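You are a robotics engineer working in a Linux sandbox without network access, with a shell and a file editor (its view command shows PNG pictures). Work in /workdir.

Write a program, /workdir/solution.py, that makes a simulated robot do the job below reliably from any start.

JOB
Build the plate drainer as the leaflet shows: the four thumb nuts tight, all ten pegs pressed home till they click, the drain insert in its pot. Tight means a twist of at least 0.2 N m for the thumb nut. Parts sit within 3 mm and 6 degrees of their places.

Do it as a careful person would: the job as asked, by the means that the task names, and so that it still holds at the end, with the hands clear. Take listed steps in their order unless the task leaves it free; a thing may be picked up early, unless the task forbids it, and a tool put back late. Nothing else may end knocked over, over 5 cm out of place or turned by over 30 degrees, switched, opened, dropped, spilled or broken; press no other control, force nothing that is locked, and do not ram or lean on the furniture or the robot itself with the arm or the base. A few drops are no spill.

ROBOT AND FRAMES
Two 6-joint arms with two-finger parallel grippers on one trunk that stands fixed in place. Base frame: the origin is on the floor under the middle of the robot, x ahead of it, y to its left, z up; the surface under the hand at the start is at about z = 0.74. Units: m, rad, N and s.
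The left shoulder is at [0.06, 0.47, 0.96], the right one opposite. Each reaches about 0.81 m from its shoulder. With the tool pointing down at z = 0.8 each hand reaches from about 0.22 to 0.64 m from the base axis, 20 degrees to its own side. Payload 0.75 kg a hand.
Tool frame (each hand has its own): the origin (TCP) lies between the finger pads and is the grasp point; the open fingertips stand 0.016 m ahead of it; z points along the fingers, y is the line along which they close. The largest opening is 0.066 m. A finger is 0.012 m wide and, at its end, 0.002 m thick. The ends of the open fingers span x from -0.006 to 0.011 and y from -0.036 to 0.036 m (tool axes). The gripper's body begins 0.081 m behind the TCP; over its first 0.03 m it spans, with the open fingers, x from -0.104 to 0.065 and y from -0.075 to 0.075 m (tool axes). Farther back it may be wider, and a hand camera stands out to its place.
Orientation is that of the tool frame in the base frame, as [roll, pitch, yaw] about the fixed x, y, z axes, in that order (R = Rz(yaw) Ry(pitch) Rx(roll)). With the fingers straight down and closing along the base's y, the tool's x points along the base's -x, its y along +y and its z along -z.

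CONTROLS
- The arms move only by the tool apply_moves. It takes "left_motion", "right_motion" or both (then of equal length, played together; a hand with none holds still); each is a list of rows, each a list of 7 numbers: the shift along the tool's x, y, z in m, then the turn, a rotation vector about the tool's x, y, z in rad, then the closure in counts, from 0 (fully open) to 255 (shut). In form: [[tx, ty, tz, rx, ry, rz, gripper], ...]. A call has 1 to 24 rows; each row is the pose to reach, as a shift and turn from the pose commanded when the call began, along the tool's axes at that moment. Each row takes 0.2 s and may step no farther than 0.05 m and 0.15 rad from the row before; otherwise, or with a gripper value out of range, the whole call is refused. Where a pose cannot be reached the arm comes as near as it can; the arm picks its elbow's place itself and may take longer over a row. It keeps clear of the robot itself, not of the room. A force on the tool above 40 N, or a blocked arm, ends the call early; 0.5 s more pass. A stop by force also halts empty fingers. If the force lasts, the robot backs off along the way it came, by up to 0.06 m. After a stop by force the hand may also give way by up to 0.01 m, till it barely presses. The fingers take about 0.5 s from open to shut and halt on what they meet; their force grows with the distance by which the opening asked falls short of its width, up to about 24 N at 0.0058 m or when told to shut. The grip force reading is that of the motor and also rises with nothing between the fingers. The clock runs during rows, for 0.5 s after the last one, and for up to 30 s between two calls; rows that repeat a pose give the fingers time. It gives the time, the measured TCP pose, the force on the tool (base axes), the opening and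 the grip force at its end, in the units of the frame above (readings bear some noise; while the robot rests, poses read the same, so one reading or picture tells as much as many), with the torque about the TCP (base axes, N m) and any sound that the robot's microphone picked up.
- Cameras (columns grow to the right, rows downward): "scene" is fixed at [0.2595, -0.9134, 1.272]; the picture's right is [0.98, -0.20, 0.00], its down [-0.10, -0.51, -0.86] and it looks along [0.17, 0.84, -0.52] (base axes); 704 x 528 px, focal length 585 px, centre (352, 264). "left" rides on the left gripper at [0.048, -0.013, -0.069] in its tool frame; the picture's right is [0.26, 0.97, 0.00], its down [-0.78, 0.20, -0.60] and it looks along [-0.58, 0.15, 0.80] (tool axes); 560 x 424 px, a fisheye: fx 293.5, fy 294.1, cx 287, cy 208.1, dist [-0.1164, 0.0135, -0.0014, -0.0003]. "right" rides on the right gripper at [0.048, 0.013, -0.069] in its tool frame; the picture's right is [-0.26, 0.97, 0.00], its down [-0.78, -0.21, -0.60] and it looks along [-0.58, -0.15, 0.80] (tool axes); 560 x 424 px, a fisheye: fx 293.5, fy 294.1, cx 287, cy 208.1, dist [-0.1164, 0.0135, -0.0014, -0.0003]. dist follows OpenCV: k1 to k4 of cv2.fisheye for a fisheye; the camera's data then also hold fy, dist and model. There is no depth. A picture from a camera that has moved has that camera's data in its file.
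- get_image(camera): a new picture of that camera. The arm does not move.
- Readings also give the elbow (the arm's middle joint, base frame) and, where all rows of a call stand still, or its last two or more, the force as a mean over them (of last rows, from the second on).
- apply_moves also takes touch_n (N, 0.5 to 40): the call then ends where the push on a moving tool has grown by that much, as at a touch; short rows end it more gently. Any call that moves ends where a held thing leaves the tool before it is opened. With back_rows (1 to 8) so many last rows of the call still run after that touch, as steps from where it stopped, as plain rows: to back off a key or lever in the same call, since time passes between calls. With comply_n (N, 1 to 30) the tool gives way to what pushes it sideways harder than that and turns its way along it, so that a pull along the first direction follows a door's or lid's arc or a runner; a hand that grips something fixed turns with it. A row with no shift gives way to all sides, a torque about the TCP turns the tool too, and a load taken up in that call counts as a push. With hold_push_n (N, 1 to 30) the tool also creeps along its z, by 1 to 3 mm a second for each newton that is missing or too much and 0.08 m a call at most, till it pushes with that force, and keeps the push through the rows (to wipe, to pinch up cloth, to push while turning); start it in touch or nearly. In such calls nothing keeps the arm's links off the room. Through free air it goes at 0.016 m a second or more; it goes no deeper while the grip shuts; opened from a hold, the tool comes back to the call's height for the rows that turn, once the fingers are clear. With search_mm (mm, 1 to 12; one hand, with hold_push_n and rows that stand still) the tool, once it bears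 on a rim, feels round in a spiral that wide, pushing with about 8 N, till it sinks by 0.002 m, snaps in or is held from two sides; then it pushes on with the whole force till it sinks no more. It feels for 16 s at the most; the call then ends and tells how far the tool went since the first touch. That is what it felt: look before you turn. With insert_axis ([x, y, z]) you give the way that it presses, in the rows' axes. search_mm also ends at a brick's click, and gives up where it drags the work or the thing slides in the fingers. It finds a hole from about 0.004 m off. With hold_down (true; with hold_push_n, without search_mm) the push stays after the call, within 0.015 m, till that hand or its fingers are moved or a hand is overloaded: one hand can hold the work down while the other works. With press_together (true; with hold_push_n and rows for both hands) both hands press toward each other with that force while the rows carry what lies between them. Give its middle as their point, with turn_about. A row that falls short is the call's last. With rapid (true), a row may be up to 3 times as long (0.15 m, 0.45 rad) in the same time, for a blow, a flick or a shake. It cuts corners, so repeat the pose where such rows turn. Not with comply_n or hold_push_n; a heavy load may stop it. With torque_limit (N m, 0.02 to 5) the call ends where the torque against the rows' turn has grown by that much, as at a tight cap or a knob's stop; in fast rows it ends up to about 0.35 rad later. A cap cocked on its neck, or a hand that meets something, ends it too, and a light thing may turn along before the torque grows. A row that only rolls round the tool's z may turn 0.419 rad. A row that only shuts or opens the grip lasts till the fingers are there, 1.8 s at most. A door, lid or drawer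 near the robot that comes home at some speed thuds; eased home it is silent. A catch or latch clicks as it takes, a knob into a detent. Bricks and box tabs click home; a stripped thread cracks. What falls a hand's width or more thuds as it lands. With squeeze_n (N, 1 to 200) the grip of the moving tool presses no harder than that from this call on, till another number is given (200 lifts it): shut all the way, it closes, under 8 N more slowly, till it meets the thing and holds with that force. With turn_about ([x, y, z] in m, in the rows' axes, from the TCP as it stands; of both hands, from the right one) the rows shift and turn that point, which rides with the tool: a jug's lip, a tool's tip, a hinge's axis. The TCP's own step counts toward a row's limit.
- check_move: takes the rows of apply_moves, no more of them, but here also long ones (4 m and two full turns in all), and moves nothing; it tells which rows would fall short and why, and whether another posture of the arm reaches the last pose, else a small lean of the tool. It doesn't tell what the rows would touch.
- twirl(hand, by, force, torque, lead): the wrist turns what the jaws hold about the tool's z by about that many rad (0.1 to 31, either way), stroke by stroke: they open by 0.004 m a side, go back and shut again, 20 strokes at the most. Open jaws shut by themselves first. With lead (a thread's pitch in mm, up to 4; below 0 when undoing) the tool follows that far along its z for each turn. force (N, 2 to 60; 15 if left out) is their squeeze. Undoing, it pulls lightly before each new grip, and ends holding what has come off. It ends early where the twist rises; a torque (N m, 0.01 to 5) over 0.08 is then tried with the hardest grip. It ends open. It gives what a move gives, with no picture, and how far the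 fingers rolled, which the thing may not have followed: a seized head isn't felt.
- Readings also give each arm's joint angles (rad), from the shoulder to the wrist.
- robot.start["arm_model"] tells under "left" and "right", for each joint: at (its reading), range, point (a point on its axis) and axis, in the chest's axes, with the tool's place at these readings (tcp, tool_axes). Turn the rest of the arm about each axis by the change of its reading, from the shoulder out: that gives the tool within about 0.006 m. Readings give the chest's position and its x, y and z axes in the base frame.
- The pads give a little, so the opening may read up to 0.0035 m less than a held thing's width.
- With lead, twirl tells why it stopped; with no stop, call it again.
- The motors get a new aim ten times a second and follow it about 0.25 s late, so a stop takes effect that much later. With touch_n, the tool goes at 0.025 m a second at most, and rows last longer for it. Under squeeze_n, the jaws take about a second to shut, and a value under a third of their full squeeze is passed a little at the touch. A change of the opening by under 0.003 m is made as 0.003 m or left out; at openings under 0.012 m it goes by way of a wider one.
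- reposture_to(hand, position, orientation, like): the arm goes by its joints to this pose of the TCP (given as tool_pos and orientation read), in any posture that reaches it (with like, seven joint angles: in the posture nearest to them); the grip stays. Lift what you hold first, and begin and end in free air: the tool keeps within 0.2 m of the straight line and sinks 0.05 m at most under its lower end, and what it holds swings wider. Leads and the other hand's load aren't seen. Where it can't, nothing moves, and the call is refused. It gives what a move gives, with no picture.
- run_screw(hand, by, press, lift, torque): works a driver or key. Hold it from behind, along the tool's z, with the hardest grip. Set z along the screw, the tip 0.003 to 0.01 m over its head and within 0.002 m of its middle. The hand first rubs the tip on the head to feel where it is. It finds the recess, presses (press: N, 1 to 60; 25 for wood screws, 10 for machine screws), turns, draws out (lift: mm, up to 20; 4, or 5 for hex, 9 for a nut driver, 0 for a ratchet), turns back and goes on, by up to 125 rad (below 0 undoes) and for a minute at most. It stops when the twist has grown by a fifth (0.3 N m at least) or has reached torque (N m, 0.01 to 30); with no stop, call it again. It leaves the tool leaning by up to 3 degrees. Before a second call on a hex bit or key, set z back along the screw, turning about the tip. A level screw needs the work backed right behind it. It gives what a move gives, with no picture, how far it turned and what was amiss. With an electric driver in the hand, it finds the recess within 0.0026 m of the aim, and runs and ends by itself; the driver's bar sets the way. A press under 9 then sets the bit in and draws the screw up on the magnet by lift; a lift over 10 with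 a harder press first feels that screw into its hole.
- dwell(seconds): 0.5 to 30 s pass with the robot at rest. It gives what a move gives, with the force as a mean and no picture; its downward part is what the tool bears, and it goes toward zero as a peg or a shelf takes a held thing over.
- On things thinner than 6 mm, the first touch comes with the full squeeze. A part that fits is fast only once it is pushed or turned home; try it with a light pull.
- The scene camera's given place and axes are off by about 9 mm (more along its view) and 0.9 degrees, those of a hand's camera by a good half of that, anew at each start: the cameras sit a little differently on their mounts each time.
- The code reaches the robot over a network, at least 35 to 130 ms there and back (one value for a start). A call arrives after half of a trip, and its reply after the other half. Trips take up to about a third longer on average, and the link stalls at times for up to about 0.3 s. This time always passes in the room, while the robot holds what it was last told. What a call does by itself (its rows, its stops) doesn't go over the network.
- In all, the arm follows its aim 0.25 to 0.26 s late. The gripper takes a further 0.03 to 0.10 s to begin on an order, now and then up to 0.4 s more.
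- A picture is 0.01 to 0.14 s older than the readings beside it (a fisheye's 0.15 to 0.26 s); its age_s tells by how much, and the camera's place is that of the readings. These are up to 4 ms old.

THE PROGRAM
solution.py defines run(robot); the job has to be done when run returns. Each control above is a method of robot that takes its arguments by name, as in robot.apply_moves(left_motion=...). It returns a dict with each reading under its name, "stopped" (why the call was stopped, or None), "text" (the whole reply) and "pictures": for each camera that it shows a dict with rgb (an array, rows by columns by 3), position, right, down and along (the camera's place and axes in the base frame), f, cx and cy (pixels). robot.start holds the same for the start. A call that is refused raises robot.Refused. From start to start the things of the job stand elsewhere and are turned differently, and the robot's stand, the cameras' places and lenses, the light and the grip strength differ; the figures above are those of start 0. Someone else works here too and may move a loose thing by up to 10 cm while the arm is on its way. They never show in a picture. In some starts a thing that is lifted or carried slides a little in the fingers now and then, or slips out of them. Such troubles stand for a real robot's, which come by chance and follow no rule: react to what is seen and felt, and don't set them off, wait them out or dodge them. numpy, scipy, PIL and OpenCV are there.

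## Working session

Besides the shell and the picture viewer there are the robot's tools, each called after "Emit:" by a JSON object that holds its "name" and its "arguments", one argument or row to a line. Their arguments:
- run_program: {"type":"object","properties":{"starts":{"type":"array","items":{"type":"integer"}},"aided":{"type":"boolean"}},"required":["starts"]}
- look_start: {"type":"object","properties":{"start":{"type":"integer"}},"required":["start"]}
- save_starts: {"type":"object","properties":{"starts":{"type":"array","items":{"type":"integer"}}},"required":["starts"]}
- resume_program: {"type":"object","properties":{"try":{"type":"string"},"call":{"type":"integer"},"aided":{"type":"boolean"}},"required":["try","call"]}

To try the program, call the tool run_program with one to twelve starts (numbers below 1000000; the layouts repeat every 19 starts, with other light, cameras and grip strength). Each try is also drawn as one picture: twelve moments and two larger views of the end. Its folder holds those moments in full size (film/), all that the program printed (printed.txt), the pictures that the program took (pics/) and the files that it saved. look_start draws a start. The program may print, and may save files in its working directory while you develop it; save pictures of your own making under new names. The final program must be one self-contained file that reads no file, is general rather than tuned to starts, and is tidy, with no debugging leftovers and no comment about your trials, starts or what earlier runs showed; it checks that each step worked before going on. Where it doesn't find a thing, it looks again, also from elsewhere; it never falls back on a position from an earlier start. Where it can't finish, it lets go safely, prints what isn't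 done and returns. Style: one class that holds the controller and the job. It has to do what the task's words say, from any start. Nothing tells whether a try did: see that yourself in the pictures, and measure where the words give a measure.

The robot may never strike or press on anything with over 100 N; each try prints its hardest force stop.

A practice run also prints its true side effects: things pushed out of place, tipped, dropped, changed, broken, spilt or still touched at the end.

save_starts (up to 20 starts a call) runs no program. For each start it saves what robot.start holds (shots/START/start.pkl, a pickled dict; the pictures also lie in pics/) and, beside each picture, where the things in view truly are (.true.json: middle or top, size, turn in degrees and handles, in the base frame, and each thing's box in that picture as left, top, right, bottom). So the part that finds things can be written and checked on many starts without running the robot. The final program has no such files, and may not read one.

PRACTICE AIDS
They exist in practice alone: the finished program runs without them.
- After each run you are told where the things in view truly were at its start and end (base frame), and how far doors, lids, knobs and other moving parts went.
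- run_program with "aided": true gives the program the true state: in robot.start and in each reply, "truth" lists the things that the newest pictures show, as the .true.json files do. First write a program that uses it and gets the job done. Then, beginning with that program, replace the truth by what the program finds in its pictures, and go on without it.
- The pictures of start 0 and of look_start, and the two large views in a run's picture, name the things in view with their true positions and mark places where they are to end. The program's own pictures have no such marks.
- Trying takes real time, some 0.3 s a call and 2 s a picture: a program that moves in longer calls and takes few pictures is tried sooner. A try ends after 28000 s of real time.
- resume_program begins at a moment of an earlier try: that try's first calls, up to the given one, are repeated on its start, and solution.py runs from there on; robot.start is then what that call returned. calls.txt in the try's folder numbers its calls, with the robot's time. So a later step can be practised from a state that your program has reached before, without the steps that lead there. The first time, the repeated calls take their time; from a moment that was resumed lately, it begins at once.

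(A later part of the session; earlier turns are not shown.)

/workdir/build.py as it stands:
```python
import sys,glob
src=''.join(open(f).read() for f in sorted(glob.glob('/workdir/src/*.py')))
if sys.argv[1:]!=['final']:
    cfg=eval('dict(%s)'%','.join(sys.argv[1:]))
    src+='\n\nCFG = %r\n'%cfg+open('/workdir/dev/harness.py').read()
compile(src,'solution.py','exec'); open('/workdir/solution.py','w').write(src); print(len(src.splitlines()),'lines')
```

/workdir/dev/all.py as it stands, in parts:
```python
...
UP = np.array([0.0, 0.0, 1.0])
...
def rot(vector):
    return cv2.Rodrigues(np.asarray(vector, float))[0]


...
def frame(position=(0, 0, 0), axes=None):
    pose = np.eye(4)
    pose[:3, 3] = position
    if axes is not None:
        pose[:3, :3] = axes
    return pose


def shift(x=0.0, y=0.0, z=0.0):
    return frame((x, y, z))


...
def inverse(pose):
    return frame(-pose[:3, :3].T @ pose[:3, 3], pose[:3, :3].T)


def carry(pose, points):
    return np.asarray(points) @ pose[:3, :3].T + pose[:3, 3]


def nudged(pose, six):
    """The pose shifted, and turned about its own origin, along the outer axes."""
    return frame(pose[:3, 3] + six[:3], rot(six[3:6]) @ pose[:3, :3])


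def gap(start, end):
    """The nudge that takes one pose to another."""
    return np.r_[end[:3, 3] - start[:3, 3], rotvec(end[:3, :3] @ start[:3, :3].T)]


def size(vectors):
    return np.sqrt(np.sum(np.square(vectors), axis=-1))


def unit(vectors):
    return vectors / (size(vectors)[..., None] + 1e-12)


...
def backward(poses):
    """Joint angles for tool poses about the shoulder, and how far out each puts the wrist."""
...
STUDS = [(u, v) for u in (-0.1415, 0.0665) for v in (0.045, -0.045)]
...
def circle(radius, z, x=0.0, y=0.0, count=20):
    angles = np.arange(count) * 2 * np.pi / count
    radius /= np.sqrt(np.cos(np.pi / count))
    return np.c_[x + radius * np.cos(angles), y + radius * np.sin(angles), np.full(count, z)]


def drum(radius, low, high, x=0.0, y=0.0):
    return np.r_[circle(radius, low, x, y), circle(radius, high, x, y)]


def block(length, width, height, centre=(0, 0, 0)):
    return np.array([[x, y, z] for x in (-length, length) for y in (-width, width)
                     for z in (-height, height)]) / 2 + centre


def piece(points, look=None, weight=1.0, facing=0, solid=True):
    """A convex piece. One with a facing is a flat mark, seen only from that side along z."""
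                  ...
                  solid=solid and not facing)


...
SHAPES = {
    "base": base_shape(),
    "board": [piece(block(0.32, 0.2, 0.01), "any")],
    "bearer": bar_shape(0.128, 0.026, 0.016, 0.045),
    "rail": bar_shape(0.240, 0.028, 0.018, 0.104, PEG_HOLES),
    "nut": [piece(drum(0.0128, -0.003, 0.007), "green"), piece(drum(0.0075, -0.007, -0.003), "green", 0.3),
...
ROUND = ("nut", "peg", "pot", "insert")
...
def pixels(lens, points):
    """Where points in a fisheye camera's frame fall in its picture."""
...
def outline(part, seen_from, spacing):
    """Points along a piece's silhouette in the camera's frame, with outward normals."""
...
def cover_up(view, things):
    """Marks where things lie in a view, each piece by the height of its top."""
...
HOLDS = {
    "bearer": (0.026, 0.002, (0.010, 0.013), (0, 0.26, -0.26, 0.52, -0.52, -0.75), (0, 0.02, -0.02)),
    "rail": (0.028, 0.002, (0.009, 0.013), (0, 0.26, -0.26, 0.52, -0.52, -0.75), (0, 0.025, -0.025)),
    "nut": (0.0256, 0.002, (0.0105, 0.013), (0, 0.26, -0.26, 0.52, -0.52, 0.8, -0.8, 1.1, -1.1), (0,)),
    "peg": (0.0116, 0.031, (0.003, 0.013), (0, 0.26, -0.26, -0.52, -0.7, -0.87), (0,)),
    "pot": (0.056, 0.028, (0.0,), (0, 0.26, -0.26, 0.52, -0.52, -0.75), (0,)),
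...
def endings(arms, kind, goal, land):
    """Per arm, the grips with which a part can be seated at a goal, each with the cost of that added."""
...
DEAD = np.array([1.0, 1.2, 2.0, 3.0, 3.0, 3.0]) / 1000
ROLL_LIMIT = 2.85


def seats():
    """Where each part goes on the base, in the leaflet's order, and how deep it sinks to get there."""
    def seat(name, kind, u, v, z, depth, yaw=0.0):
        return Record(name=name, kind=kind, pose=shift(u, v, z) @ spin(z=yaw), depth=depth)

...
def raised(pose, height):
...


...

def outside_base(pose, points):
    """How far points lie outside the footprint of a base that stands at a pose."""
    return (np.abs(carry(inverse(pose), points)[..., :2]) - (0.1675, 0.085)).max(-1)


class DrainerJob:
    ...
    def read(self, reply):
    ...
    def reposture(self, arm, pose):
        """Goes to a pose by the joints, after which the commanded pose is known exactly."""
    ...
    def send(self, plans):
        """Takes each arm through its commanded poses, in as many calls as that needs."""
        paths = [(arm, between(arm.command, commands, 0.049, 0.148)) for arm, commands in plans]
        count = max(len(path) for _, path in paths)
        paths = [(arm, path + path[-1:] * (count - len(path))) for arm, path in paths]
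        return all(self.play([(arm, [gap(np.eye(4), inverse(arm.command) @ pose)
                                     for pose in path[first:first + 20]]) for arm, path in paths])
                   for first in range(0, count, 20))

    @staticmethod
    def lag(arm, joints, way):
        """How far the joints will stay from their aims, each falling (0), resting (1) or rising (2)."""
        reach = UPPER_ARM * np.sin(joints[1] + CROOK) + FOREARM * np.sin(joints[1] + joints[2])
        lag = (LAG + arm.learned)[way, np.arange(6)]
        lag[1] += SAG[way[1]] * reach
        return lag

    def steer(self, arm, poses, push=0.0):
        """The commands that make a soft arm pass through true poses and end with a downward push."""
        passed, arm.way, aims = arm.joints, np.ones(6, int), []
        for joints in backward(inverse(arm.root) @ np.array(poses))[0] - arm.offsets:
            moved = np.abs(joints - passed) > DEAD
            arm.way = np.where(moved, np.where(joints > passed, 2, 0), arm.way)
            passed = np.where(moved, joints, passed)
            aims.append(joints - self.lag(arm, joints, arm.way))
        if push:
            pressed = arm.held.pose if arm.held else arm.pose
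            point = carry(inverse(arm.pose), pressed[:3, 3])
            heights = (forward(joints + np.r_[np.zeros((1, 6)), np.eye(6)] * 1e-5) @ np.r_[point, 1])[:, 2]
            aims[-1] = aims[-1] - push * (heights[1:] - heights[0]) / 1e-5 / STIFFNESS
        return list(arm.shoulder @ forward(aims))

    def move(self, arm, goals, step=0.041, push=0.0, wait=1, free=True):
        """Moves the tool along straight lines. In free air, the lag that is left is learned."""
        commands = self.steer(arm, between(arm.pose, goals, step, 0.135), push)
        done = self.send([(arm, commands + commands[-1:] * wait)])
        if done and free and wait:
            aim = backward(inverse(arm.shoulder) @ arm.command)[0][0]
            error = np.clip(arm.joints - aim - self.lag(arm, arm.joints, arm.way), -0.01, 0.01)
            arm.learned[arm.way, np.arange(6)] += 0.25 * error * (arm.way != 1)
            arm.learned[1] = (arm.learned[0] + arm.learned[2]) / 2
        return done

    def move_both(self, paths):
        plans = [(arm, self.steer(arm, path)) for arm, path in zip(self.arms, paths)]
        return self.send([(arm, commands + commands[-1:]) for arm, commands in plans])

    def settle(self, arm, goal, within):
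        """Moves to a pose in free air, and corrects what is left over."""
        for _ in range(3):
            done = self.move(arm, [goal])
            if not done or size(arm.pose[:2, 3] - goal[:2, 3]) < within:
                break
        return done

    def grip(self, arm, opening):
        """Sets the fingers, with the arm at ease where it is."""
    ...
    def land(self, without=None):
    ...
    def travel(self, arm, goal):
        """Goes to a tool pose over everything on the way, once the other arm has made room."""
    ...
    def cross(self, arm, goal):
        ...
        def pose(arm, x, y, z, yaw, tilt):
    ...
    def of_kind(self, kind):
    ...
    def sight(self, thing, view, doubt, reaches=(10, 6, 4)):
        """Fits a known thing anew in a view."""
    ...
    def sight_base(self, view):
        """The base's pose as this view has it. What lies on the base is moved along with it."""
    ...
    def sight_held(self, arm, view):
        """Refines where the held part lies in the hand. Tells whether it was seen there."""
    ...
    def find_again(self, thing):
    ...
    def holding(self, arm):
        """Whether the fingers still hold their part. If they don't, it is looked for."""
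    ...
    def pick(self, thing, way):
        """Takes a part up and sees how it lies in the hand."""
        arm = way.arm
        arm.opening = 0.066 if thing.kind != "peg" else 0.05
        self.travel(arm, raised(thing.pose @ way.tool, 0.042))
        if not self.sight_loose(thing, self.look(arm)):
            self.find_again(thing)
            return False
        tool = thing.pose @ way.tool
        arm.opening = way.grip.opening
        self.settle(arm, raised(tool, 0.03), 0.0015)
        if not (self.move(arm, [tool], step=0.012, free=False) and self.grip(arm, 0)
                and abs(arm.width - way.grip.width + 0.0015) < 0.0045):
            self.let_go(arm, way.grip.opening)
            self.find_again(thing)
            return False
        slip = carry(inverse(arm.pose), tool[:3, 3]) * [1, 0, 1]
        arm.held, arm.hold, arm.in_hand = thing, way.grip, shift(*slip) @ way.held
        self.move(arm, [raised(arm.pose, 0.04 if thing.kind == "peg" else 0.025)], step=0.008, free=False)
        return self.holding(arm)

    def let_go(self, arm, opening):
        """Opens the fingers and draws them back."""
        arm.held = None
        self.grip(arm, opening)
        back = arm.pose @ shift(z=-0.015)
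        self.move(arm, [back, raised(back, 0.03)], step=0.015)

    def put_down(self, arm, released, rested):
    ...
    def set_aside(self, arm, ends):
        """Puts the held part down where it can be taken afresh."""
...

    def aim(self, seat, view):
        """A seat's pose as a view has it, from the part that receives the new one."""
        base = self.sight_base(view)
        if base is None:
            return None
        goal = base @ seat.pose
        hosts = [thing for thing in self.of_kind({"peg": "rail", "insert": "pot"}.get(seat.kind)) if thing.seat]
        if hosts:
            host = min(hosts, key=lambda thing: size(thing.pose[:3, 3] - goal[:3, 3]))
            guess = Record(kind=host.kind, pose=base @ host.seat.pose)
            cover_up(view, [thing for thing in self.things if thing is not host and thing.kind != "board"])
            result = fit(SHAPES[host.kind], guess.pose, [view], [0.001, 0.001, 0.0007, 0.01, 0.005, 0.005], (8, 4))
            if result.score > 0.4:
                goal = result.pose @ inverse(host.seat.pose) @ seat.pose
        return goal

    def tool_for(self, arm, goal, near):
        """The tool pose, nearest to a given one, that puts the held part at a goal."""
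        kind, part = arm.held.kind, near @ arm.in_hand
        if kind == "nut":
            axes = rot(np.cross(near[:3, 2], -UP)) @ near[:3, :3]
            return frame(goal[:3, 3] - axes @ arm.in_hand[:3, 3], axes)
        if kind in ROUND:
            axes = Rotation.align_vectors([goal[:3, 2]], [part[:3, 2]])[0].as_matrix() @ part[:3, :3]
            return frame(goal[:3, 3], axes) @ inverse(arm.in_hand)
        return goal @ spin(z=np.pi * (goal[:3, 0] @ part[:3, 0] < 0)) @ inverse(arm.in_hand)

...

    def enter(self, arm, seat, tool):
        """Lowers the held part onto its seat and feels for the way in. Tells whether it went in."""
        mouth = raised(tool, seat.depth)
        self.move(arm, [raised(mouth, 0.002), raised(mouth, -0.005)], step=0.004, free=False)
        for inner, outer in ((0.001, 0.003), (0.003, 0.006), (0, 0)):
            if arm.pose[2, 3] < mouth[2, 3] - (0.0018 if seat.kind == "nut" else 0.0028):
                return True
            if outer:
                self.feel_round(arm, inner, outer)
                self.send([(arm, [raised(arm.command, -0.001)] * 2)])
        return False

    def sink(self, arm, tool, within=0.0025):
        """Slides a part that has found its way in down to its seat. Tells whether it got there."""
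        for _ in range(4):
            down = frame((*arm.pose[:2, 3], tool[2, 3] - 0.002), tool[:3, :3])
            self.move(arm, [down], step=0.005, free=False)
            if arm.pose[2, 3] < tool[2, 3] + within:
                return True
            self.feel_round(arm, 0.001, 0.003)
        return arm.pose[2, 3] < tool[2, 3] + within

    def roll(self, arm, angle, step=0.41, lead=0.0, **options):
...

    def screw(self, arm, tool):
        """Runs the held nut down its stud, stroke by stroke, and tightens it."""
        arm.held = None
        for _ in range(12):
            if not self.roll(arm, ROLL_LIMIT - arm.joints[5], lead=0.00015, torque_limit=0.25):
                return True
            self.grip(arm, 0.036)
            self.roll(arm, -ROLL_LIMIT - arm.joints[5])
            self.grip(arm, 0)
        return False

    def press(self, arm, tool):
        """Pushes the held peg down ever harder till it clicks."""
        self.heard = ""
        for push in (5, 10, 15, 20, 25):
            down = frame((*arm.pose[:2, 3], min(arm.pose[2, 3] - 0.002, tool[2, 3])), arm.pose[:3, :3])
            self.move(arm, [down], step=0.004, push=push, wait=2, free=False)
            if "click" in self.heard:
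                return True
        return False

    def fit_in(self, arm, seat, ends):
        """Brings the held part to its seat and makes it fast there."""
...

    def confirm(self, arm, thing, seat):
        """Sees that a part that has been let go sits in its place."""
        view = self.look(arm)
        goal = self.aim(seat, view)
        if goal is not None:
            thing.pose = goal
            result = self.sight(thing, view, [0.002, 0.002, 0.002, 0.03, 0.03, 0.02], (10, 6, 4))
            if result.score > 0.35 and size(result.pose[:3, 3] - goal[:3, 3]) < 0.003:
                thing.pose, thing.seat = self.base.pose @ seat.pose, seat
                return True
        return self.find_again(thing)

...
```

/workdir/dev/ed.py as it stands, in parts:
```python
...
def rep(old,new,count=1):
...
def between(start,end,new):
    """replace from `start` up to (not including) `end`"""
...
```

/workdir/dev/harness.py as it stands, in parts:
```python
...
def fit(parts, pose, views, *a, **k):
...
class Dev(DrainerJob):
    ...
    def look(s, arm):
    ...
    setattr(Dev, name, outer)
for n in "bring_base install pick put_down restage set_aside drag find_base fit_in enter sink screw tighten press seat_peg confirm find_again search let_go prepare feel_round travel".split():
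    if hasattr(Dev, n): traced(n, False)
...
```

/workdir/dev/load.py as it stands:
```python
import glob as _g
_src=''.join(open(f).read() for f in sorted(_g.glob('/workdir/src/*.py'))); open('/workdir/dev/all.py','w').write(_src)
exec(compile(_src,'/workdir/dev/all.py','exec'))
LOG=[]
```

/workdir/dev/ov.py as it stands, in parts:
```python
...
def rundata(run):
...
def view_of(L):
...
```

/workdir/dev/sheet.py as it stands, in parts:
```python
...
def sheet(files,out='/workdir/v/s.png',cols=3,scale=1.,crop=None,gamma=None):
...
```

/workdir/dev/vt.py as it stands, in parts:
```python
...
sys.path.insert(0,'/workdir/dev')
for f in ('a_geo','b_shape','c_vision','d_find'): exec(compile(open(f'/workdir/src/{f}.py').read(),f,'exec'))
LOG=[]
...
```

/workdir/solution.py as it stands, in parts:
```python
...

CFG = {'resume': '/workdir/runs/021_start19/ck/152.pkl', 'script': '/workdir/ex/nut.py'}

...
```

View /workdir/start0/pics/000_scene.png

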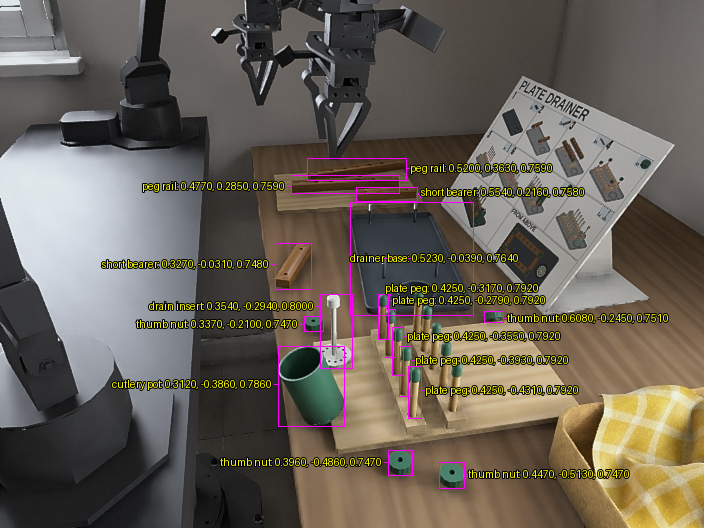

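```bash
cd /workdir; cat dev/ov.py; grep -n "look #" runs/023_start19/log.txt | head -20; ls runs/023_start19 runs/023_start19/pics | head -40; cat runs/023_start19/printed.txt | head -60
```

```text
"""./py dev/ov.py RUN n n n ... : overlays of the fits made in these looks -> v/s.png"""
import sys,glob,os,pickle
sys.path.insert(0,'/workdir/dev')
exec(open('/workdir/dev/load.py').read())
from sheet import sheet
np.set_printoptions(precision=2,suppress=True,linewidth=200)
_c={}
def rundata(run):
    if run not in _c:
        run=os.path.basename(glob.glob(f'/workdir/runs/{run}*')[0]) if not os.path.isdir(f'/workdir/runs/{run}') else run
        D=pickle.load(open(f'/workdir/runs/{run}/looks.pkl','rb'))
        fs=sorted([f for f in glob.glob(f'/workdir/runs/{run}/pics/*.png') if not os.path.basename(f).startswith('000')],key=lambda f:int(os.path.basename(f).split('_')[0]))
        for L,f in zip(D['looks'][::-1],fs[::-1]): L['file']=f
        D['by']={L['n']:L for L in D['looks']}; _c[run]=D
    return _c[run]
def view_of(L):
    rgb=cv2.GaussianBlur(cv2.imread(L['file'])[...,::-1].astype(np.float32),(0,0),.7); lens=L['lens']
    rows,columns=np.indices(rgb.shape[:2]); inside=np.hypot(columns-lens['cx'],rows-lens['cy'])<.945*lens['f']
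    blank=np.where(np.pad(inside[2:-2,2:-2],2),-9,9).astype(np.float32); v=Record(lens=lens,rgb=rgb,blank=blank,width=L['width'],given=L['given'],reading=L['reading'])
    if 'camera' in L:
        v.camera=L['camera']; v.hand=blank.copy()
        for p in finger_shape(v.width): paint(v.hand,lens,inverse(L['mount']),p,9,3)
        v.cover=v.hand; v.things=[Record(kind=k,pose=p,seat=s,held=h) for k,p,s,h in L['things']]
    return v
def canvas(v,z=2,g=.7): return cv2.resize((255*(v.rgb/255)**g).astype(np.uint8),None,fx=z,fy=z,interpolation=cv2.INTER_CUBIC)
def drawfit(v,parts,pose,im,z=2):
    for s,sl,w,idx,pl in edge_profiles(v,parts,pose,4):
        o,c=best_edges(s,np.zeros(len(s)),1.5); m=c*np.exp(-.5*(o/1.2)**2)
        for u,k in zip(pl[:,4],m):
            x,y=np.round((u+.5)*z-.5).astype(int); im[max(y,0):y+2,max(x,0):x+2]=(0,255,0) if k>.5 else (255,255,0) if k>.2 else (255,0,0)
    return im
def overlay(L,z=2):
    v=view_of(L); im=canvas(v,z); best={}
    for f in L['fits']:
        if f['kind'] and (f['kind'] not in best or f['score']>best[f['kind']]['score'] or True) :
            key=(f['kind'],f['camera'] is L.get('mount') or np.allclose(f['camera'],L.get('mount',0)))
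            if key not in best or f['score']>best[key]['score']: best[key]=f
    for (kind,own),f in best.items():
        w=Record(**vars(v)); w.camera=f['camera']
        if not own: cover_up(w,[t for t in v.things if t.kind!='board' and not (t.kind==kind and size(t.pose[:3,3]-f['guess'][:3,3])<.012)])
        drawfit(w,SHAPES[kind],f['pose'],im,z)
    cv2.putText(im,'#%d '%L['n']+' '.join('%s %.2f'%(k[0],f['score']) for k,f in best.items()),(4,14*z),0,.45*z,(255,255,0),z//2+1)
    return im
if __name__=='__main__':
    import argparse; a=argparse.ArgumentParser(); a.add_argument('items',nargs='*'); a.add_argument('-c',type=int,default=2); a.add_argument('-s',type=float,default=.7); a.add_argument('-z',type=int,default=2); a.add_argument('--crop',type=lambda s:tuple(map(int,s.split(','))))
    a=a.parse_args(); ims=[]
    for it in a.items:
        if it.isdigit() and '_' not in it: 
            im=overlay(D['by'][int(it)],a.z)
            if a.crop: x0,y0,x1,y1=[c*a.z for c in a.crop]; im=im[y0:y1,x0:x1]
            ims.append(im)
        else: D=rundata(it)
    sheet(ims,'/workdir/v/s.png',a.c,a.s)
5:look #155
17:look #164
29:look #173
41:look #182
47:look #187
53:look #192
59:look #197
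65:look #202
71:look #207
77:look #212
100:look #234
runs/023_start19:
calls.txt
film
film.png
log.txt
looks.pkl
pics
printed.txt
solution.py

runs/023_start19/pics:
182_right.json
182_right.png
193_right.json
193_right.png
203_right.json
203_right.png
213_right.json
213_right.png
218_right.json
218_right.png
224_right.json
224_right.png
229_right.json
229_right.png
235_right.json
235_right.png
240_right.json
240_right.png
246_right.json
246_right.png
269_right.json
269_right.png
4 (0.5,3.8,9.1) r(0.5,0.9,-3.8)
   up (0.5,4.3,15.6) r(4.3,1.7,-3.1)
-4 (2.2,-5.8,9.3) r(7.1,-8.2,2.6)
   up (4.9,-5.9,15.1) r(10.5,-5.2,3.8)
3 (0.1,2.7,8.5) r(-0.3,-7.1,3.5)
   up (-0.0,2.7,11.6) r(1.3,-5.6,1.9)
-3 (1.0,-4.4,8.6) r(10.0,-5.6,3.4)
   up (3.3,-4.3,14.4) r(12.0,-8.9,1.1)
2 (0.4,1.7,5.0) r(1.2,-2.9,-2.4)
   up (0.9,1.7,12.2) r(0.1,-1.1,-3.4)
-2 (0.1,-4.0,7.9) r(2.0,-0.1,-3.9)
   up (-0.2,-4.0,12.7) r(2.2,0.0,-3.5)
1 (0.2,2.2,5.1) r(1.5,-0.1,-0.2)
   up (-1.3,2.3,13.2) r(0.7,5.9,0.9)
-1 (1.2,-3.3,7.8) r(6.1,-7.5,1.5)
   up (1.5,-3.3,13.7) r(8.5,-6.6,1.2)
0 (-0.6,1.9,6.5) r(-3.6,2.2,0.8)
   up (-0.3,1.9,11.1) r(-4.8,3.9,0.5)
0 (2.3,-1.0,9.3) r(5.0,-5.2,1.6)
   up (3.2,-1.6,11.1) r(6.0,-5.9,2.9)
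on (-0.2,2.0,6.3) r(1.3,-0.2,1.4)
first (-1.1,1.6,5.8) r(-2.7,-4.9,-2749.1) -0.059925157988960955
0 nut rel goal (1.0,-0.4,5.8) s0.66 base (373.8,-18.6,740.8) [[0.423, -0.085, 0.792]]
   grip (-0.4,1.5,4.9) r(3.9,-3.2,2926.3) w24.8
   fast True (1.3,2.4,7.4) r(4.5,5.1,-2753.2) 0.01 q 2.84
1 nut rel goal (1.2,-0.3,5.5) s0.71 base (374.7,-18.3,740.6) [[0.423, -0.085, 0.792]]
   grip (1.2,1.1,6.4) r(-6.5,-8.9,2926.1) w25.3
   fast True (3.2,1.7,5.3) r(9.7,12.3,-2749.6) -0.03 q 2.83
2 nut rel goal (1.3,-0.3,4.6) s0.67 base (375.1,-18.7,740.7) [[0.425, -0.084, 0.791]]
   grip (2.1,0.5,3.8) r(-1.5,-11.0,2926.2) w25.1
   fast True (2.7,-0.2,2.9) r(4.0,8.8,-2761.6) 0.01 q 2.84
3 nut rel goal (1.5,-0.3,3.9) s0.70 base (375.4,-20.5,740.6) [[0.425, -0.087, 0.79]]
   grip (2.2,-1.6,3.1) r(-3.9,-5.5,2926.1) w25.1
   fast True (-1.5,1.0,2.2) r(-1.8,3.0,-2752.8) -0.03 q 2.84
4 nut rel goal (1.4,-0.3,3.0) s0.67 base (372.4,-23.0,741.0) [[0.421, -0.09, 0.789]]
   grip (-4.1,-0.2,2.7) r(-6.4,-10.4,2932.8) w24.2
   fast True (-6.1,-2.0,2.3) r(1.9,-0.1,-2759.7) 0.01 q 2.84
5 nut rel goal (1.4,-0.2,2.6) s0.70 base (373.4,-27.5,740.7) [[0.42, -0.095, 0.788]]
   grip (-9.2,-3.4,1.6) r(-7.8,-8.5,2923.9) w24.6
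   fast True (-11.5,-5.9,1.6) r(-6.1,-1.9,-2756.1) -0.05 q 2.83
6 nut rel goal (1.4,-0.2,2.0) s0.70 base (375.1,-34.0,740.1) [[0.421, -0.102, 0.788]]
   grip (-12.1,-8.1,1.2) r(-9.2,-14.6,2917.3) w25.1
   slow -2.56:-0.05 -2.26:-0.01 -1.95:-0.05 -1.66:-0.06 -1.36:-0.01 -1.06:-0.04 -0.75:-0.05 -0.45:-0.08 -0.15:-0.04 0.14:-0.05 0.44:-0.05 0.75:-0.04 1.05:-0.02 1.35:0.02 1.64:-0.04 1.94:-0.03 2.24:-0.01 2.55:-0.03 (-14.5,-8.8,1.7) r(9.7,8.2,-2480.1)
Traceback (most recent call last):
  File "solution.py", line 1713, in run
    if CFG.get("script"): exec(open(CFG["script"]).read(), {**globals(), "job": job})
                          ~~~~^^^^^^^^^^^^^^^^^^^^^^^^^^^^^^^^^^^^^^^^^^^^^^^^^^^^^^^
  File "<string>", line 28, in <module>
ValueError: matmul: Input operand 0 does not have enough dimensions (has 0, gufunc core with signature (n?,k),(k,m?)->(n?,m?) requires 1)

calls 234 sim 349 wall 510
```

```bash
cd /workdir; ./py dev/ov.py 023_start19 155 164 182 207 -c 2 -s 0.75
```

```text
(no output)
```

View /workdir/v/s.png

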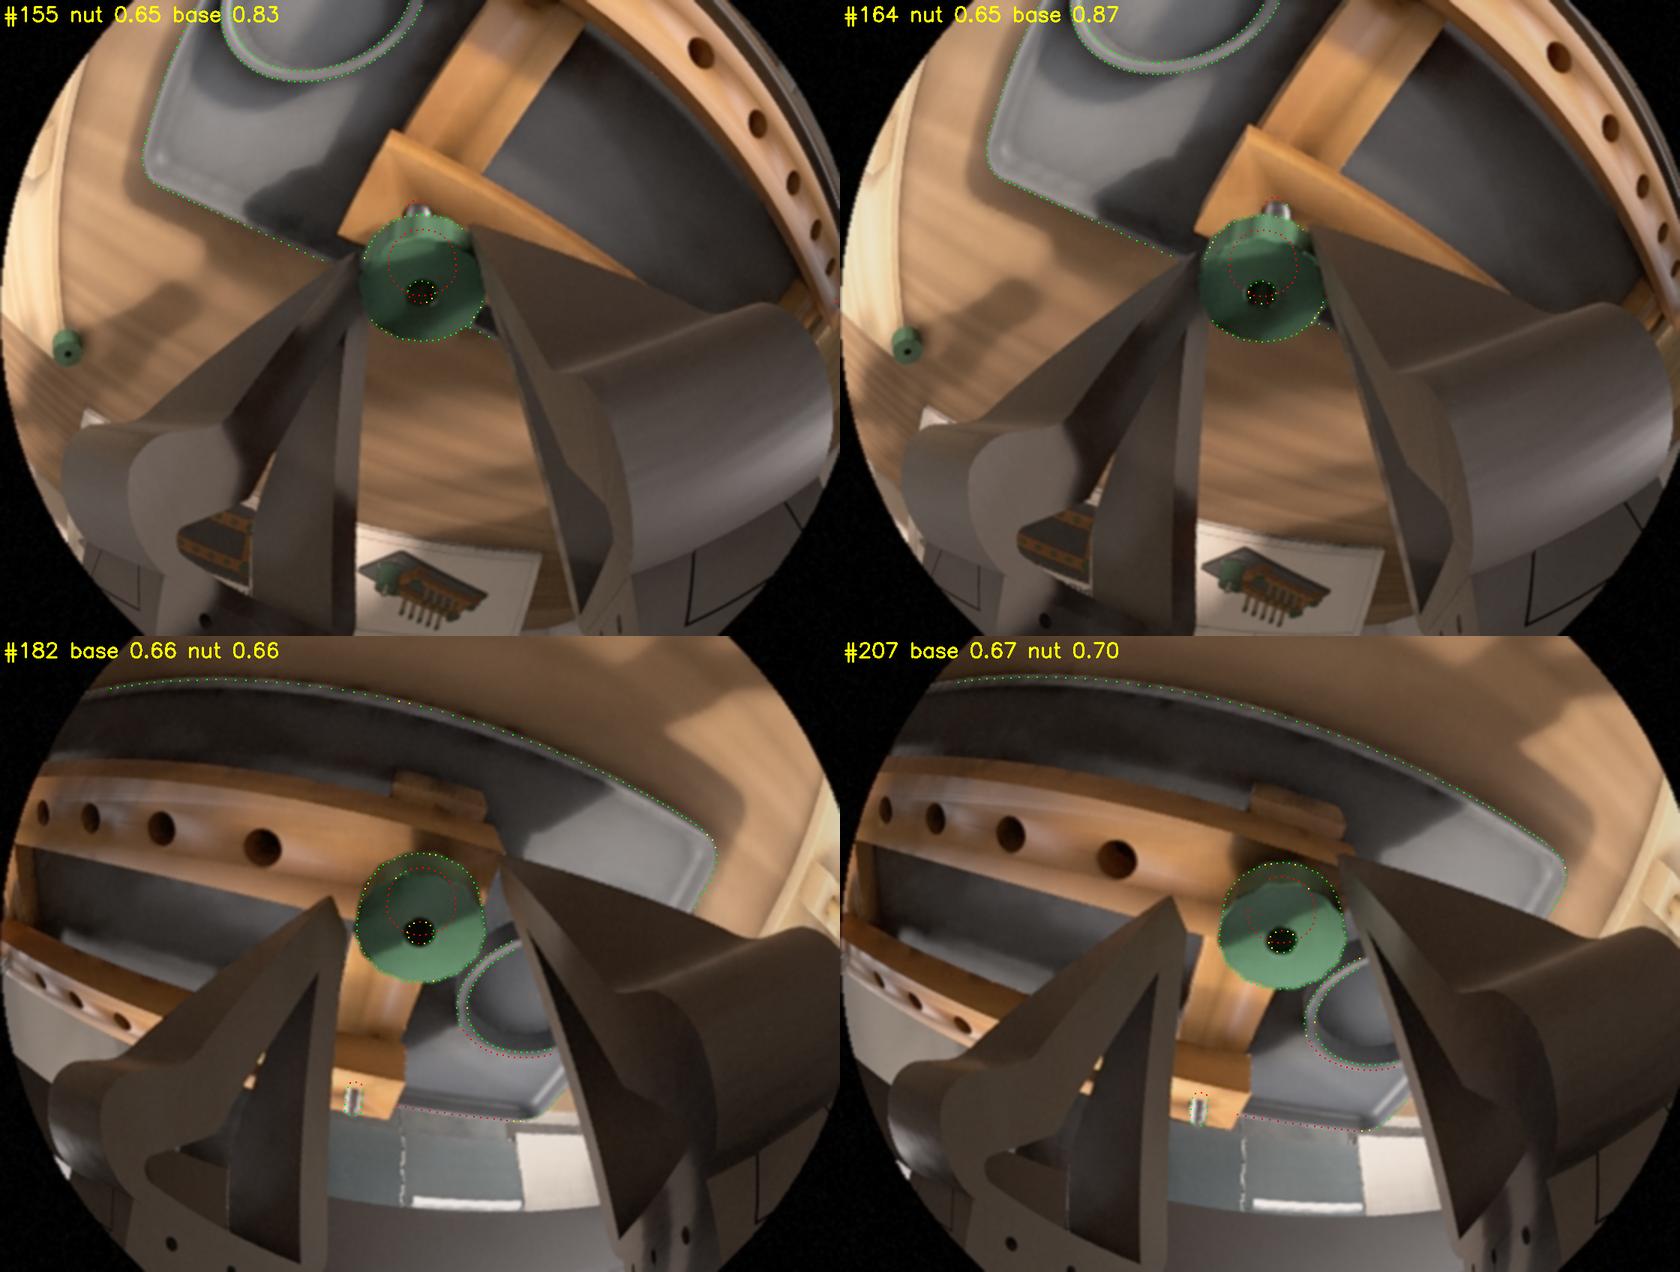

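```bash
cd /workdir; cat > dev/t1.py <<'E'
exec(open('/workdir/dev/ov.py').read().split("if __name__")[0])
ims=[]
for run in ('021_start19','023_start19'):
    D=rundata(run)
    for L in D['looks']:
        if 'camera' not in L: continue
        v=view_of(L); rails=[t for t in v.things if t.kind=='rail' and t.seat]
        if not rails: continue
        base=v.things[0].pose
        for f in L['fits']:
            if f['kind']=='base': base=f['pose']
        for u,w in STUDS:
            p=carry(base,np.array([u,w,.044]))
            if min(size(r.pose[:3,3]-p) for r in rails)>.11: continue
            c=carry(inverse(v.camera),p); px=pixels(v.lens,c)
            if c[2]<=0 or size(c)>.2 or not(25<px[0]<535 and 25<px[1]<400) or v.hand[int(px[1]),int(px[0])]>0: continue
            x,y=np.round(px).astype(int); im=cv2.resize((255*(v.rgb[y-24:y+24,x-24:x+24]/255)**.7).astype(np.uint8),None,fx=5,fy=5,interpolation=cv2.INTER_CUBIC)
            pts,_=outline(piece(drum(.0025,.040,.049,u,w)),inverse(v.camera)@base,2/290)
            for q in pixels(v.lens,pts): a,b=np.round((q-[x-24,y-24]+.5)*5).astype(int); cv2.circle(im,(a,b),1,(0,255,0))
            cv2.putText(im,'%d %.0f'%(L['n'],1000*size(c)),(3,15),0,.5,(255,255,0)); ims.append(im)
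print(len(ims)); sheet(ims[:24],'/workdir/v/s.png',6,1)
E
./py dev/t1.py
```

```text
26
```

View /workdir/v/s.png

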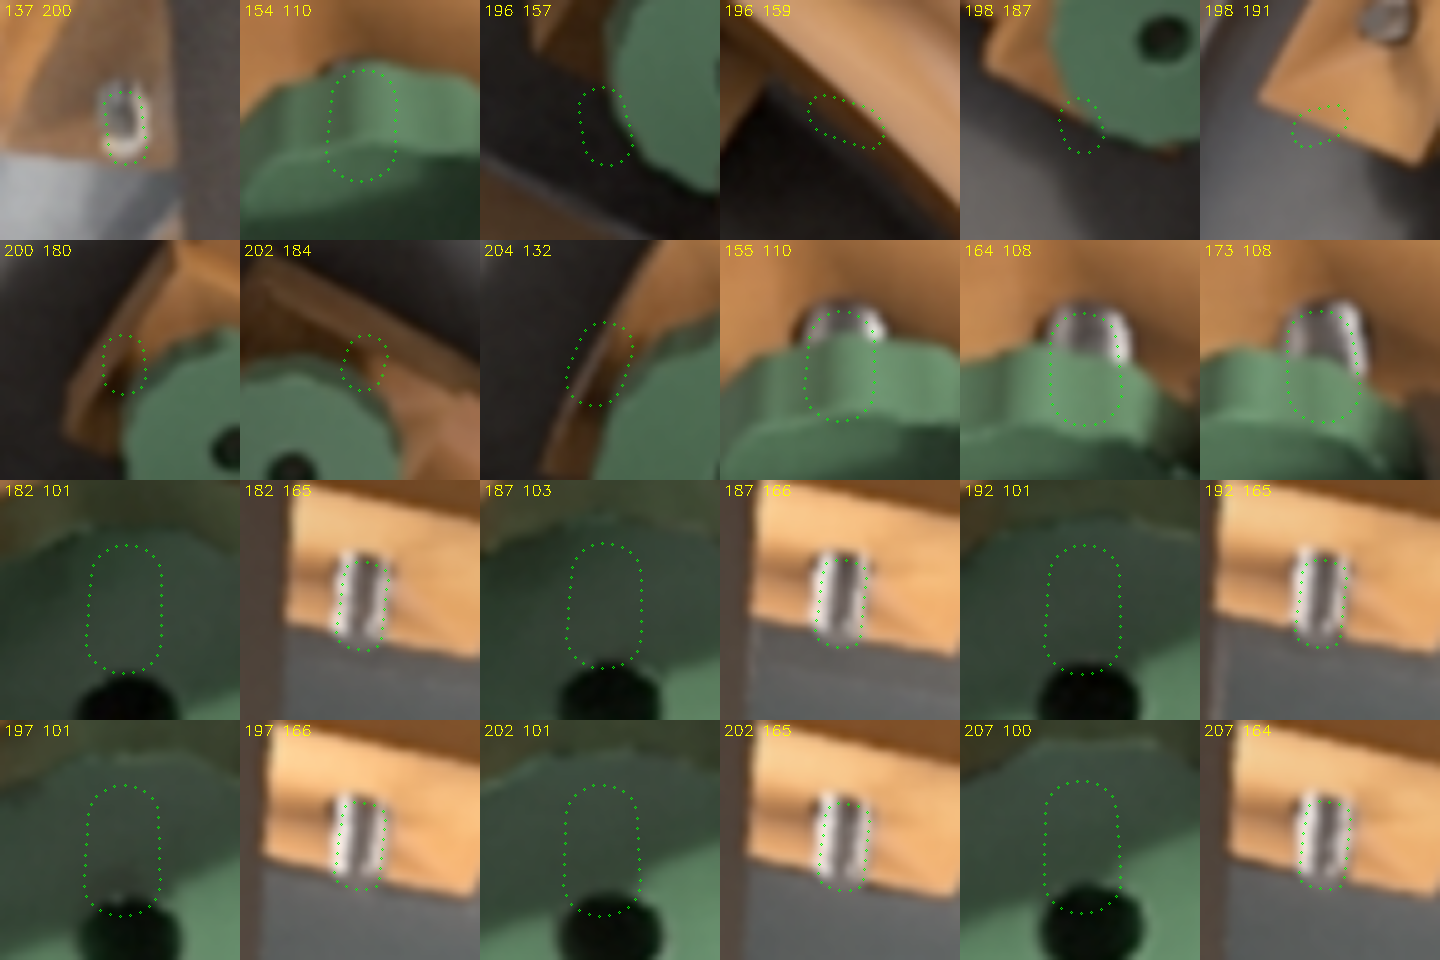

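```bash
cd /workdir; cat > dev/e1.py <<'E'
from ed import *
rep('''    "board": [piece(block(0.32, 0.2, 0.01), "any")],
''','''    "board": [piece(block(0.32, 0.2, 0.01), "any")],
    "stud": [piece(drum(0.003, -0.007, 0.002), "grey")],
''')
rep('''def outside_base(pose, points):''','''def eased(start, path):
    """A path with a gentle start and a gentle end."""
    path = [nudged(start, gap(start, path[0]) * 0.35)] + path
    return path[:-1] + [nudged(path[-2], gap(*path[-2:]) * share) for share in (0.6, 0.88, 1)]


def outside_base(pose, points):''')
between('''    def move(self, arm, goals, step=0.041''','''    def move_both''','''    def move(self, arm, goals, step=0.01, push=0.0, wait=1, free=False):
        """Moves the tool along straight lines. A slow move in free air tells the lag that is left."""
        path = between(arm.pose, goals, step, 0.135)
        commands = self.steer(arm, eased(arm.pose, path) if step > 0.02 else path, push)
        done = self.send([(arm, commands + commands[-1:] * wait)])
        if done and free:
            aim = backward(inverse(arm.shoulder) @ arm.command)[0][0]
            error = np.clip(arm.joints - aim - self.lag(arm, arm.joints, arm.way), -0.006, 0.006)
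            arm.learned[arm.way, np.arange(6)] += 0.2 * error * (arm.way != 1)
            arm.learned[1] = (arm.learned[0] + arm.learned[2]) / 2
        return done

''')
rep('''            done = self.move(arm, [goal])
''','''            done = self.move(arm, [goal], free=True)
''')
import re
for f in ('f_job','g_fit'):
    s=open(f'/workdir/src/{f}.py').read().replace(', free=False)',')').replace('wait=1):','wait=1, free=False):'); open(f'/workdir/src/{f}.py','w').write(s)
between('''    def aim(self, seat, view):''','''    def tool_for''','''    def aim(self, seat, view):
        """A seat's pose as a view has it, from the thing that receives the new part."""
        base = self.sight_base(view)
        if base is None:
            return None
        goal = base @ seat.pose
        hosts = [thing for thing in self.of_kind({"peg": "rail", "insert": "pot"}.get(seat.kind)) if thing.seat]
        host = min(hosts, key=lambda thing: size(thing.pose[:3, 3] - goal[:3, 3]), default=None)
        cover_up(view, [thing for thing in self.things if thing is not host and thing.kind in HOLDS])
        if host:
            guess = base @ host.seat.pose
            result = fit(SHAPES[host.kind], guess, [view], [0.001, 0.001, 0.0007, 0.01, 0.005, 0.005], (8, 4))
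        elif seat.kind == "nut":
            guess = goal
            result = fit(SHAPES["stud"], guess, [view], [0.001, 0.001, 0.0001, 0.001, 0.001, 0.001], (7, 4))
        else:
            return goal
        return result.pose @ inverse(guess) @ goal if result.score > 0.4 and result.count > 4 else goal

''')
between('''    def enter(self, arm, seat, tool):''','''    def sink''','''    @staticmethod
    def approach(arm, tool, height):
        """A way to a height over a tool pose that always ends with the joints turning the same way."""
        aside = frame(0.002 * unit(np.cross(UP, tool[:3, 3] - arm.root[:3, 3])))
        over = raised(tool, height + 0.005)
        return [raised(arm.pose, max(over[2, 3] - arm.pose[2, 3], 0)), aside @ over, raised(tool, height)]

    def enter(self, arm, seat, tool, offsets):
        """Tries the held part on its seat at some offsets. Tells whether it found its way in."""
        outward = unit((tool[:3, 3] - arm.root[:3, 3]) * [1, 1, 0])
        for out, across in offsets:
            mouth = frame(out * outward + across * np.cross(UP, outward)) @ raised(tool, seat.depth)
            self.move(arm, self.approach(arm, mouth, 0.002) + [raised(mouth, -0.004)], step=0.0035)
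            if arm.pose[2, 3] < mouth[2, 3] - (0.001 if seat.kind == "nut" else 0.002):
                return True
        return False

''')
between('''    def screw(self, arm, tool):''','''    def press''','''    def screw(self, arm, seat, tool):
        """Runs the held nut down its stud, stroke by stroke, until it resists."""
        nut, left = arm.held, 1.0
        for _ in range(16):
            if not self.roll(arm, ROLL_LIMIT - arm.joints[5], 0.41 if left > 0.0022 else 0.12,
                             lead=0.00015, torque_limit=0.22) and arm.twist > 0.15:
                return self.tighten(arm)
            arm.held = None
            self.grip(arm, 0.046)
            self.roll(arm, -ROLL_LIMIT - arm.joints[5])
            view = self.look(arm)
            base = self.sight_base(view)
            if base is None:
                return False
            goal = base @ seat.pose
            nut.pose = frame((*goal[:2, 3], nut.pose[2, 3] - 0.0008))
            result = self.sight(nut, view, [0.0015, 0.0015, 0.001, 0.005, 0.005, 0.005])
            if result.score < 0.4 or size(result.pose[:2, 3] - goal[:2, 3]) > 0.004:
                return False
            nut.pose, left = result.pose, result.pose[2, 3] - goal[2, 3]
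            axes = rot(np.cross(arm.pose[:3, 2], -UP)) @ arm.pose[:3, :3]
            height = goal[2, 3] + max(left + 0.007, 0.0105)
            self.settle(arm, frame((*nut.pose[:2, 3], height), axes) @ shift(-0.0015), 0.0012)
            self.grip(arm, 0)
        return False

    def tighten(self, arm):
        for _ in range(30):
            self.roll(arm, 0.02)
            print("tighten %.3f %.3f" % (arm.joints[5], arm.twist), self.heard)
            if arm.twist > 0.6:
                break
        return True

''')
rep('''    def sink(self, arm, tool, within=0.0025):''','''    def sink(self, arm, seat, tool, within=0.0025):''')
rep('''    def press(self, arm, tool):''','''    def press(self, arm, seat, tool):''')
between('''        if kind in ROUND:
            self.travel(arm, raised(tool, seat.depth + 0.008))''','''    def confirm''','''        for offsets in PECKS:
            tool = self.line_up(arm, seat, tool)
            if tool is None:
                break
            if self.enter(arm, seat, tool, offsets):
                fast = {"nut": self.screw, "peg": self.press}.get(kind, self.sink)(arm, seat, tool)
                if fast or not arm.held:
                    thing.pose = self.base.pose @ seat.pose
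                    self.let_go(arm, arm.hold.width + 0.012)
                    return self.confirm(arm, thing, seat) if fast else self.find_again(thing)
            self.move(arm, [raised(arm.pose, tool[2, 3] + seat.depth + 0.015 - arm.pose[2, 3])], step=0.006)
        return self.holding(arm) and self.set_aside(arm, ends)

    def line_up(self, arm, seat, tool):
        """Brings the held part over its seat. Gives the tool pose that would seat it, as seen from there."""
        over, bar = seat.depth + 0.016, seat.kind not in ROUND
        for _ in range(4):
            hover = raised(tool, over)
            if bar:
                goal = self.base.pose @ seat.pose
                hover = frame(0.035 * unit(self.base.pose[:3, 3] - goal[:3, 3]) @ goal[:3, 1] * goal[:3, 1]) @ hover
            if size(arm.pose[:2, 3] - hover[:2, 3]) > 0.05 or size(gap(arm.pose, hover)[3:]) > 0.2:
                self.travel(arm, raised(hover, 0.008))
            self.move(arm, self.approach(arm, hover, 0 if bar else -0.007), free=True)
            if not self.holding(arm):
                return None
            view = self.look(arm)
            goal = self.aim(seat, view) if self.sight_held(arm, view) else None
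            if goal is None:
                return None
            tool, earlier = self.tool_for(arm, goal, tool), tool
            miss = gap(earlier, tool)
            if size(miss[:2]) < 0.005 and size(miss[3:]) < 0.07:
                break
        if bar:
            self.move(arm, [raised(tool, over)] + self.approach(arm, tool, seat.depth + 0.008)[1:], free=True)
        return tool

''')
rep('''ROLL_LIMIT = 2.85
''','''ROLL_LIMIT = 2.85

# Where a part is tried on its seat after each fresh look: outward from the shoulder, and across.
PECKS = [np.array(offsets) / 1000 for offsets in (
    [(0, 0), (-1, 0), (0, 0)], [(0, 0), (0, 1.2), (0, -1.2), (1.2, 0)], [(0, 0), (-1.5, 1), (-1.5, -1), (1, 1), (1, -1)],
    [(0, 0), (0, 2.2), (0, -2.2), (-2.5, 0), (2.2, 0)], [(0, 0), (-2, 2), (-2, -2), (2, 2), (2, -2)])]
''')
rep('''        self.grip(arm, opening)
        back = arm.pose''','''        self.grip(arm, opening)
        if not arm.in_step:
            self.reposture(arm, arm.pose)
        back = arm.pose''')
E
./py dev/e1.py; grep -n "free=" src/*.py; sed -i 's/seat_peg confirm/seat_peg line_up confirm/' dev/harness.py
cat > ex/nut.py <<'E'
arm=next(a for a in job.arms if a.held); seat=job.open_seats[0]
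arm.learned[:]=0
ends=endings(job.arms,seat.kind,job.base.pose@seat.pose,job.land())
print(job.fit_in(arm,seat,ends))
E
python3 build.py "resume='/workdir/runs/021_start19/ck/152.pkl'" "script='/workdir/ex/nut.py'" "ck=('tighten',)"
```

```text
src/f_job.py:153:    def move(self, arm, goals, step=0.01, push=0.0, wait=1, free=False):
src/f_job.py:172:            done = self.move(arm, [goal], free=True)
src/g_fit.py:150:            self.move(arm, self.approach(arm, hover, 0 if bar else -0.007), free=True)
src/g_fit.py:162:            self.move(arm, [raised(tool, over)] + self.approach(arm, tool, seat.depth + 0.008)[1:], free=True)
1771 lines
```

```bash
cd /workdir; cat > dev/e1.py <<'E'
from ed import *
between('''        over, bar = seat.depth + 0.016, seat.kind not in ROUND''','''            if not self.holding(arm):
                return None
            view''','''        for _ in range(4):
            self.move(arm, self.approach(arm, self.aside(seat) @ tool, seat.depth + 0.01), free=True)
''')
rep('''        if bar:
            self.move(arm, [raised(tool, over)] + self.approach(arm, tool, seat.depth + 0.008)[1:], free=True)
        return tool
''','''        if seat.kind not in ROUND:
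            self.move(arm, self.approach(arm, tool, seat.depth + 0.01), free=True)
        return tool

    def aside(self, seat):
        """The shift toward the base's middle from which a bar does not hide its studs."""
        across = seat.pose[:3, 1] * np.sign(seat.pose[:3, 1] @ seat.pose[:3, 3])
        return frame(-0.035 * (seat.kind not in ROUND) * self.base.pose[:3, :3] @ across)
''')
rep('''        for offsets in PECKS:
''','''        self.travel(arm, self.aside(seat) @ raised(tool, seat.depth + 0.024))
        for offsets in PECKS:
''')
E
./py dev/e1.py; python3 build.py "resume='/workdir/runs/021_start19/ck/152.pkl'" "script='/workdir/ex/nut.py'" "ck=('tighten',)"
```

```text
1770 lines
```

Emit:
{"name": "resume_program", "arguments": {
  "try": "021_start19",
  "call": 152
}}

```text
start 19: the program ran to its end; ended at 303 s after 50 calls; force stops 0; side effects: drainer nut3 is still touched; picture: runs/024_start19/film.png
truly, at the start (base frame, m): drainer base middle [0.523, -0.039, 0.764], turned -96.0 degrees; short bearer middle [0.327, -0.031, 0.748], turned 66.0 degrees; peg rail middle [0.477, 0.285, 0.759], turned -2.0 degrees; short bearer middle [0.554, 0.216, 0.758], turned -2.0 degrees; peg rail middle [0.52, 0.363, 0.759], turned 11.0 degrees; cutlery pot middle [0.312, -0.386, 0.786], turned 99.0 degrees; drain insert middle [0.354, -0.294, 0.8], turned 57.0 degrees; thumb nut middle [0.447, -0.513, 0.747], turned -42.0 degrees; thumb nut middle [0.337, -0.21, 0.747], turned -84.0 degrees; thumb nut middle [0.608, -0.245, 0.751], turned -2.0 degrees; thumb nut middle [0.396, -0.486, 0.747], turned 95.0 degrees; plate peg middle [0.425, -0.279, 0.792], turned -90.0 degrees; plate peg middle [0.425, -0.317, 0.792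], turned -90.0 degrees; plate peg middle [0.425, -0.355, 0.792], turned -90.0 degrees; plate peg middle [0.425, -0.393, 0.792], turned -90.0 degrees; plate peg middle [0.425, -0.431, 0.792], turned -90.0 degrees
truly, at the end (base frame, m): drainer base middle [0.383, -0.027, 0.764], turned -91.0 degrees; short bearer middle [0.382, -0.093, 0.754], turned -1.0 degrees; peg rail middle [0.339, 0.012, 0.771], turned -91.0 degrees; short bearer middle [0.384, 0.116, 0.754], turned -1.0 degrees; peg rail middle [0.428, 0.01, 0.771], turned -91.0 degrees; cutlery pot middle [0.312, -0.386, 0.786], turned 99.0 degrees; drain insert middle [0.354, -0.294, 0.8], turned 57.0 degrees; thumb nut middle [0.447, -0.513, 0.747], turned -42.0 degrees; thumb nut middle [0.337, -0.21, 0.747], turned -84.0 degrees; thumb nut middle [0.608, -0.245, 0.751], turned -2.0 degrees; thumb nut middle [0.427, -0.093, 0.787], turned -151.0 degrees; plate peg middle [0.425, -0.279, 0.792], turned -90.0 degrees; plate peg middle [0.425, -0.317, 0.792], turned -90.0 degrees; plate peg middle [0.425, -0.355, 0.792], turned -90.0 degrees; plate peg middle [0.425, -0.393, 0.792], turned -90.0 degrees; plate peg middle [0.425, -0.431, 0.792], turned -90.0 degrees
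~~~~~~~~~^^^^^^^^^^^^^^^^^^^^^^^^^^^^^^^^^^^^^^^^^^^^^^^^^^^^^^^^^^^^^^^^^^^^^^^^^^^^^^^^^^^^^^^
                     **options)
                     ^^^^^^^^^^
  File "solution.py", line 980, in play
    reply = self.read(self.robot.apply_moves(**motions, **options))
                      ~~~~~~~~~~~~~~~~~~~~~~^^^^^^^^^^^^^^^^^^^^^^
  File "solution.py", line 1693, in call
    try: r = getattr(s._r, name)(**kw)
             ~~~~~~~~~~~~~~~~~~~^^^^^^
           ~~~~~~~~~~~~^^
Refused: the rows must be a list of 1 to 24 entries

calls 201 sim 303 wall 175
```

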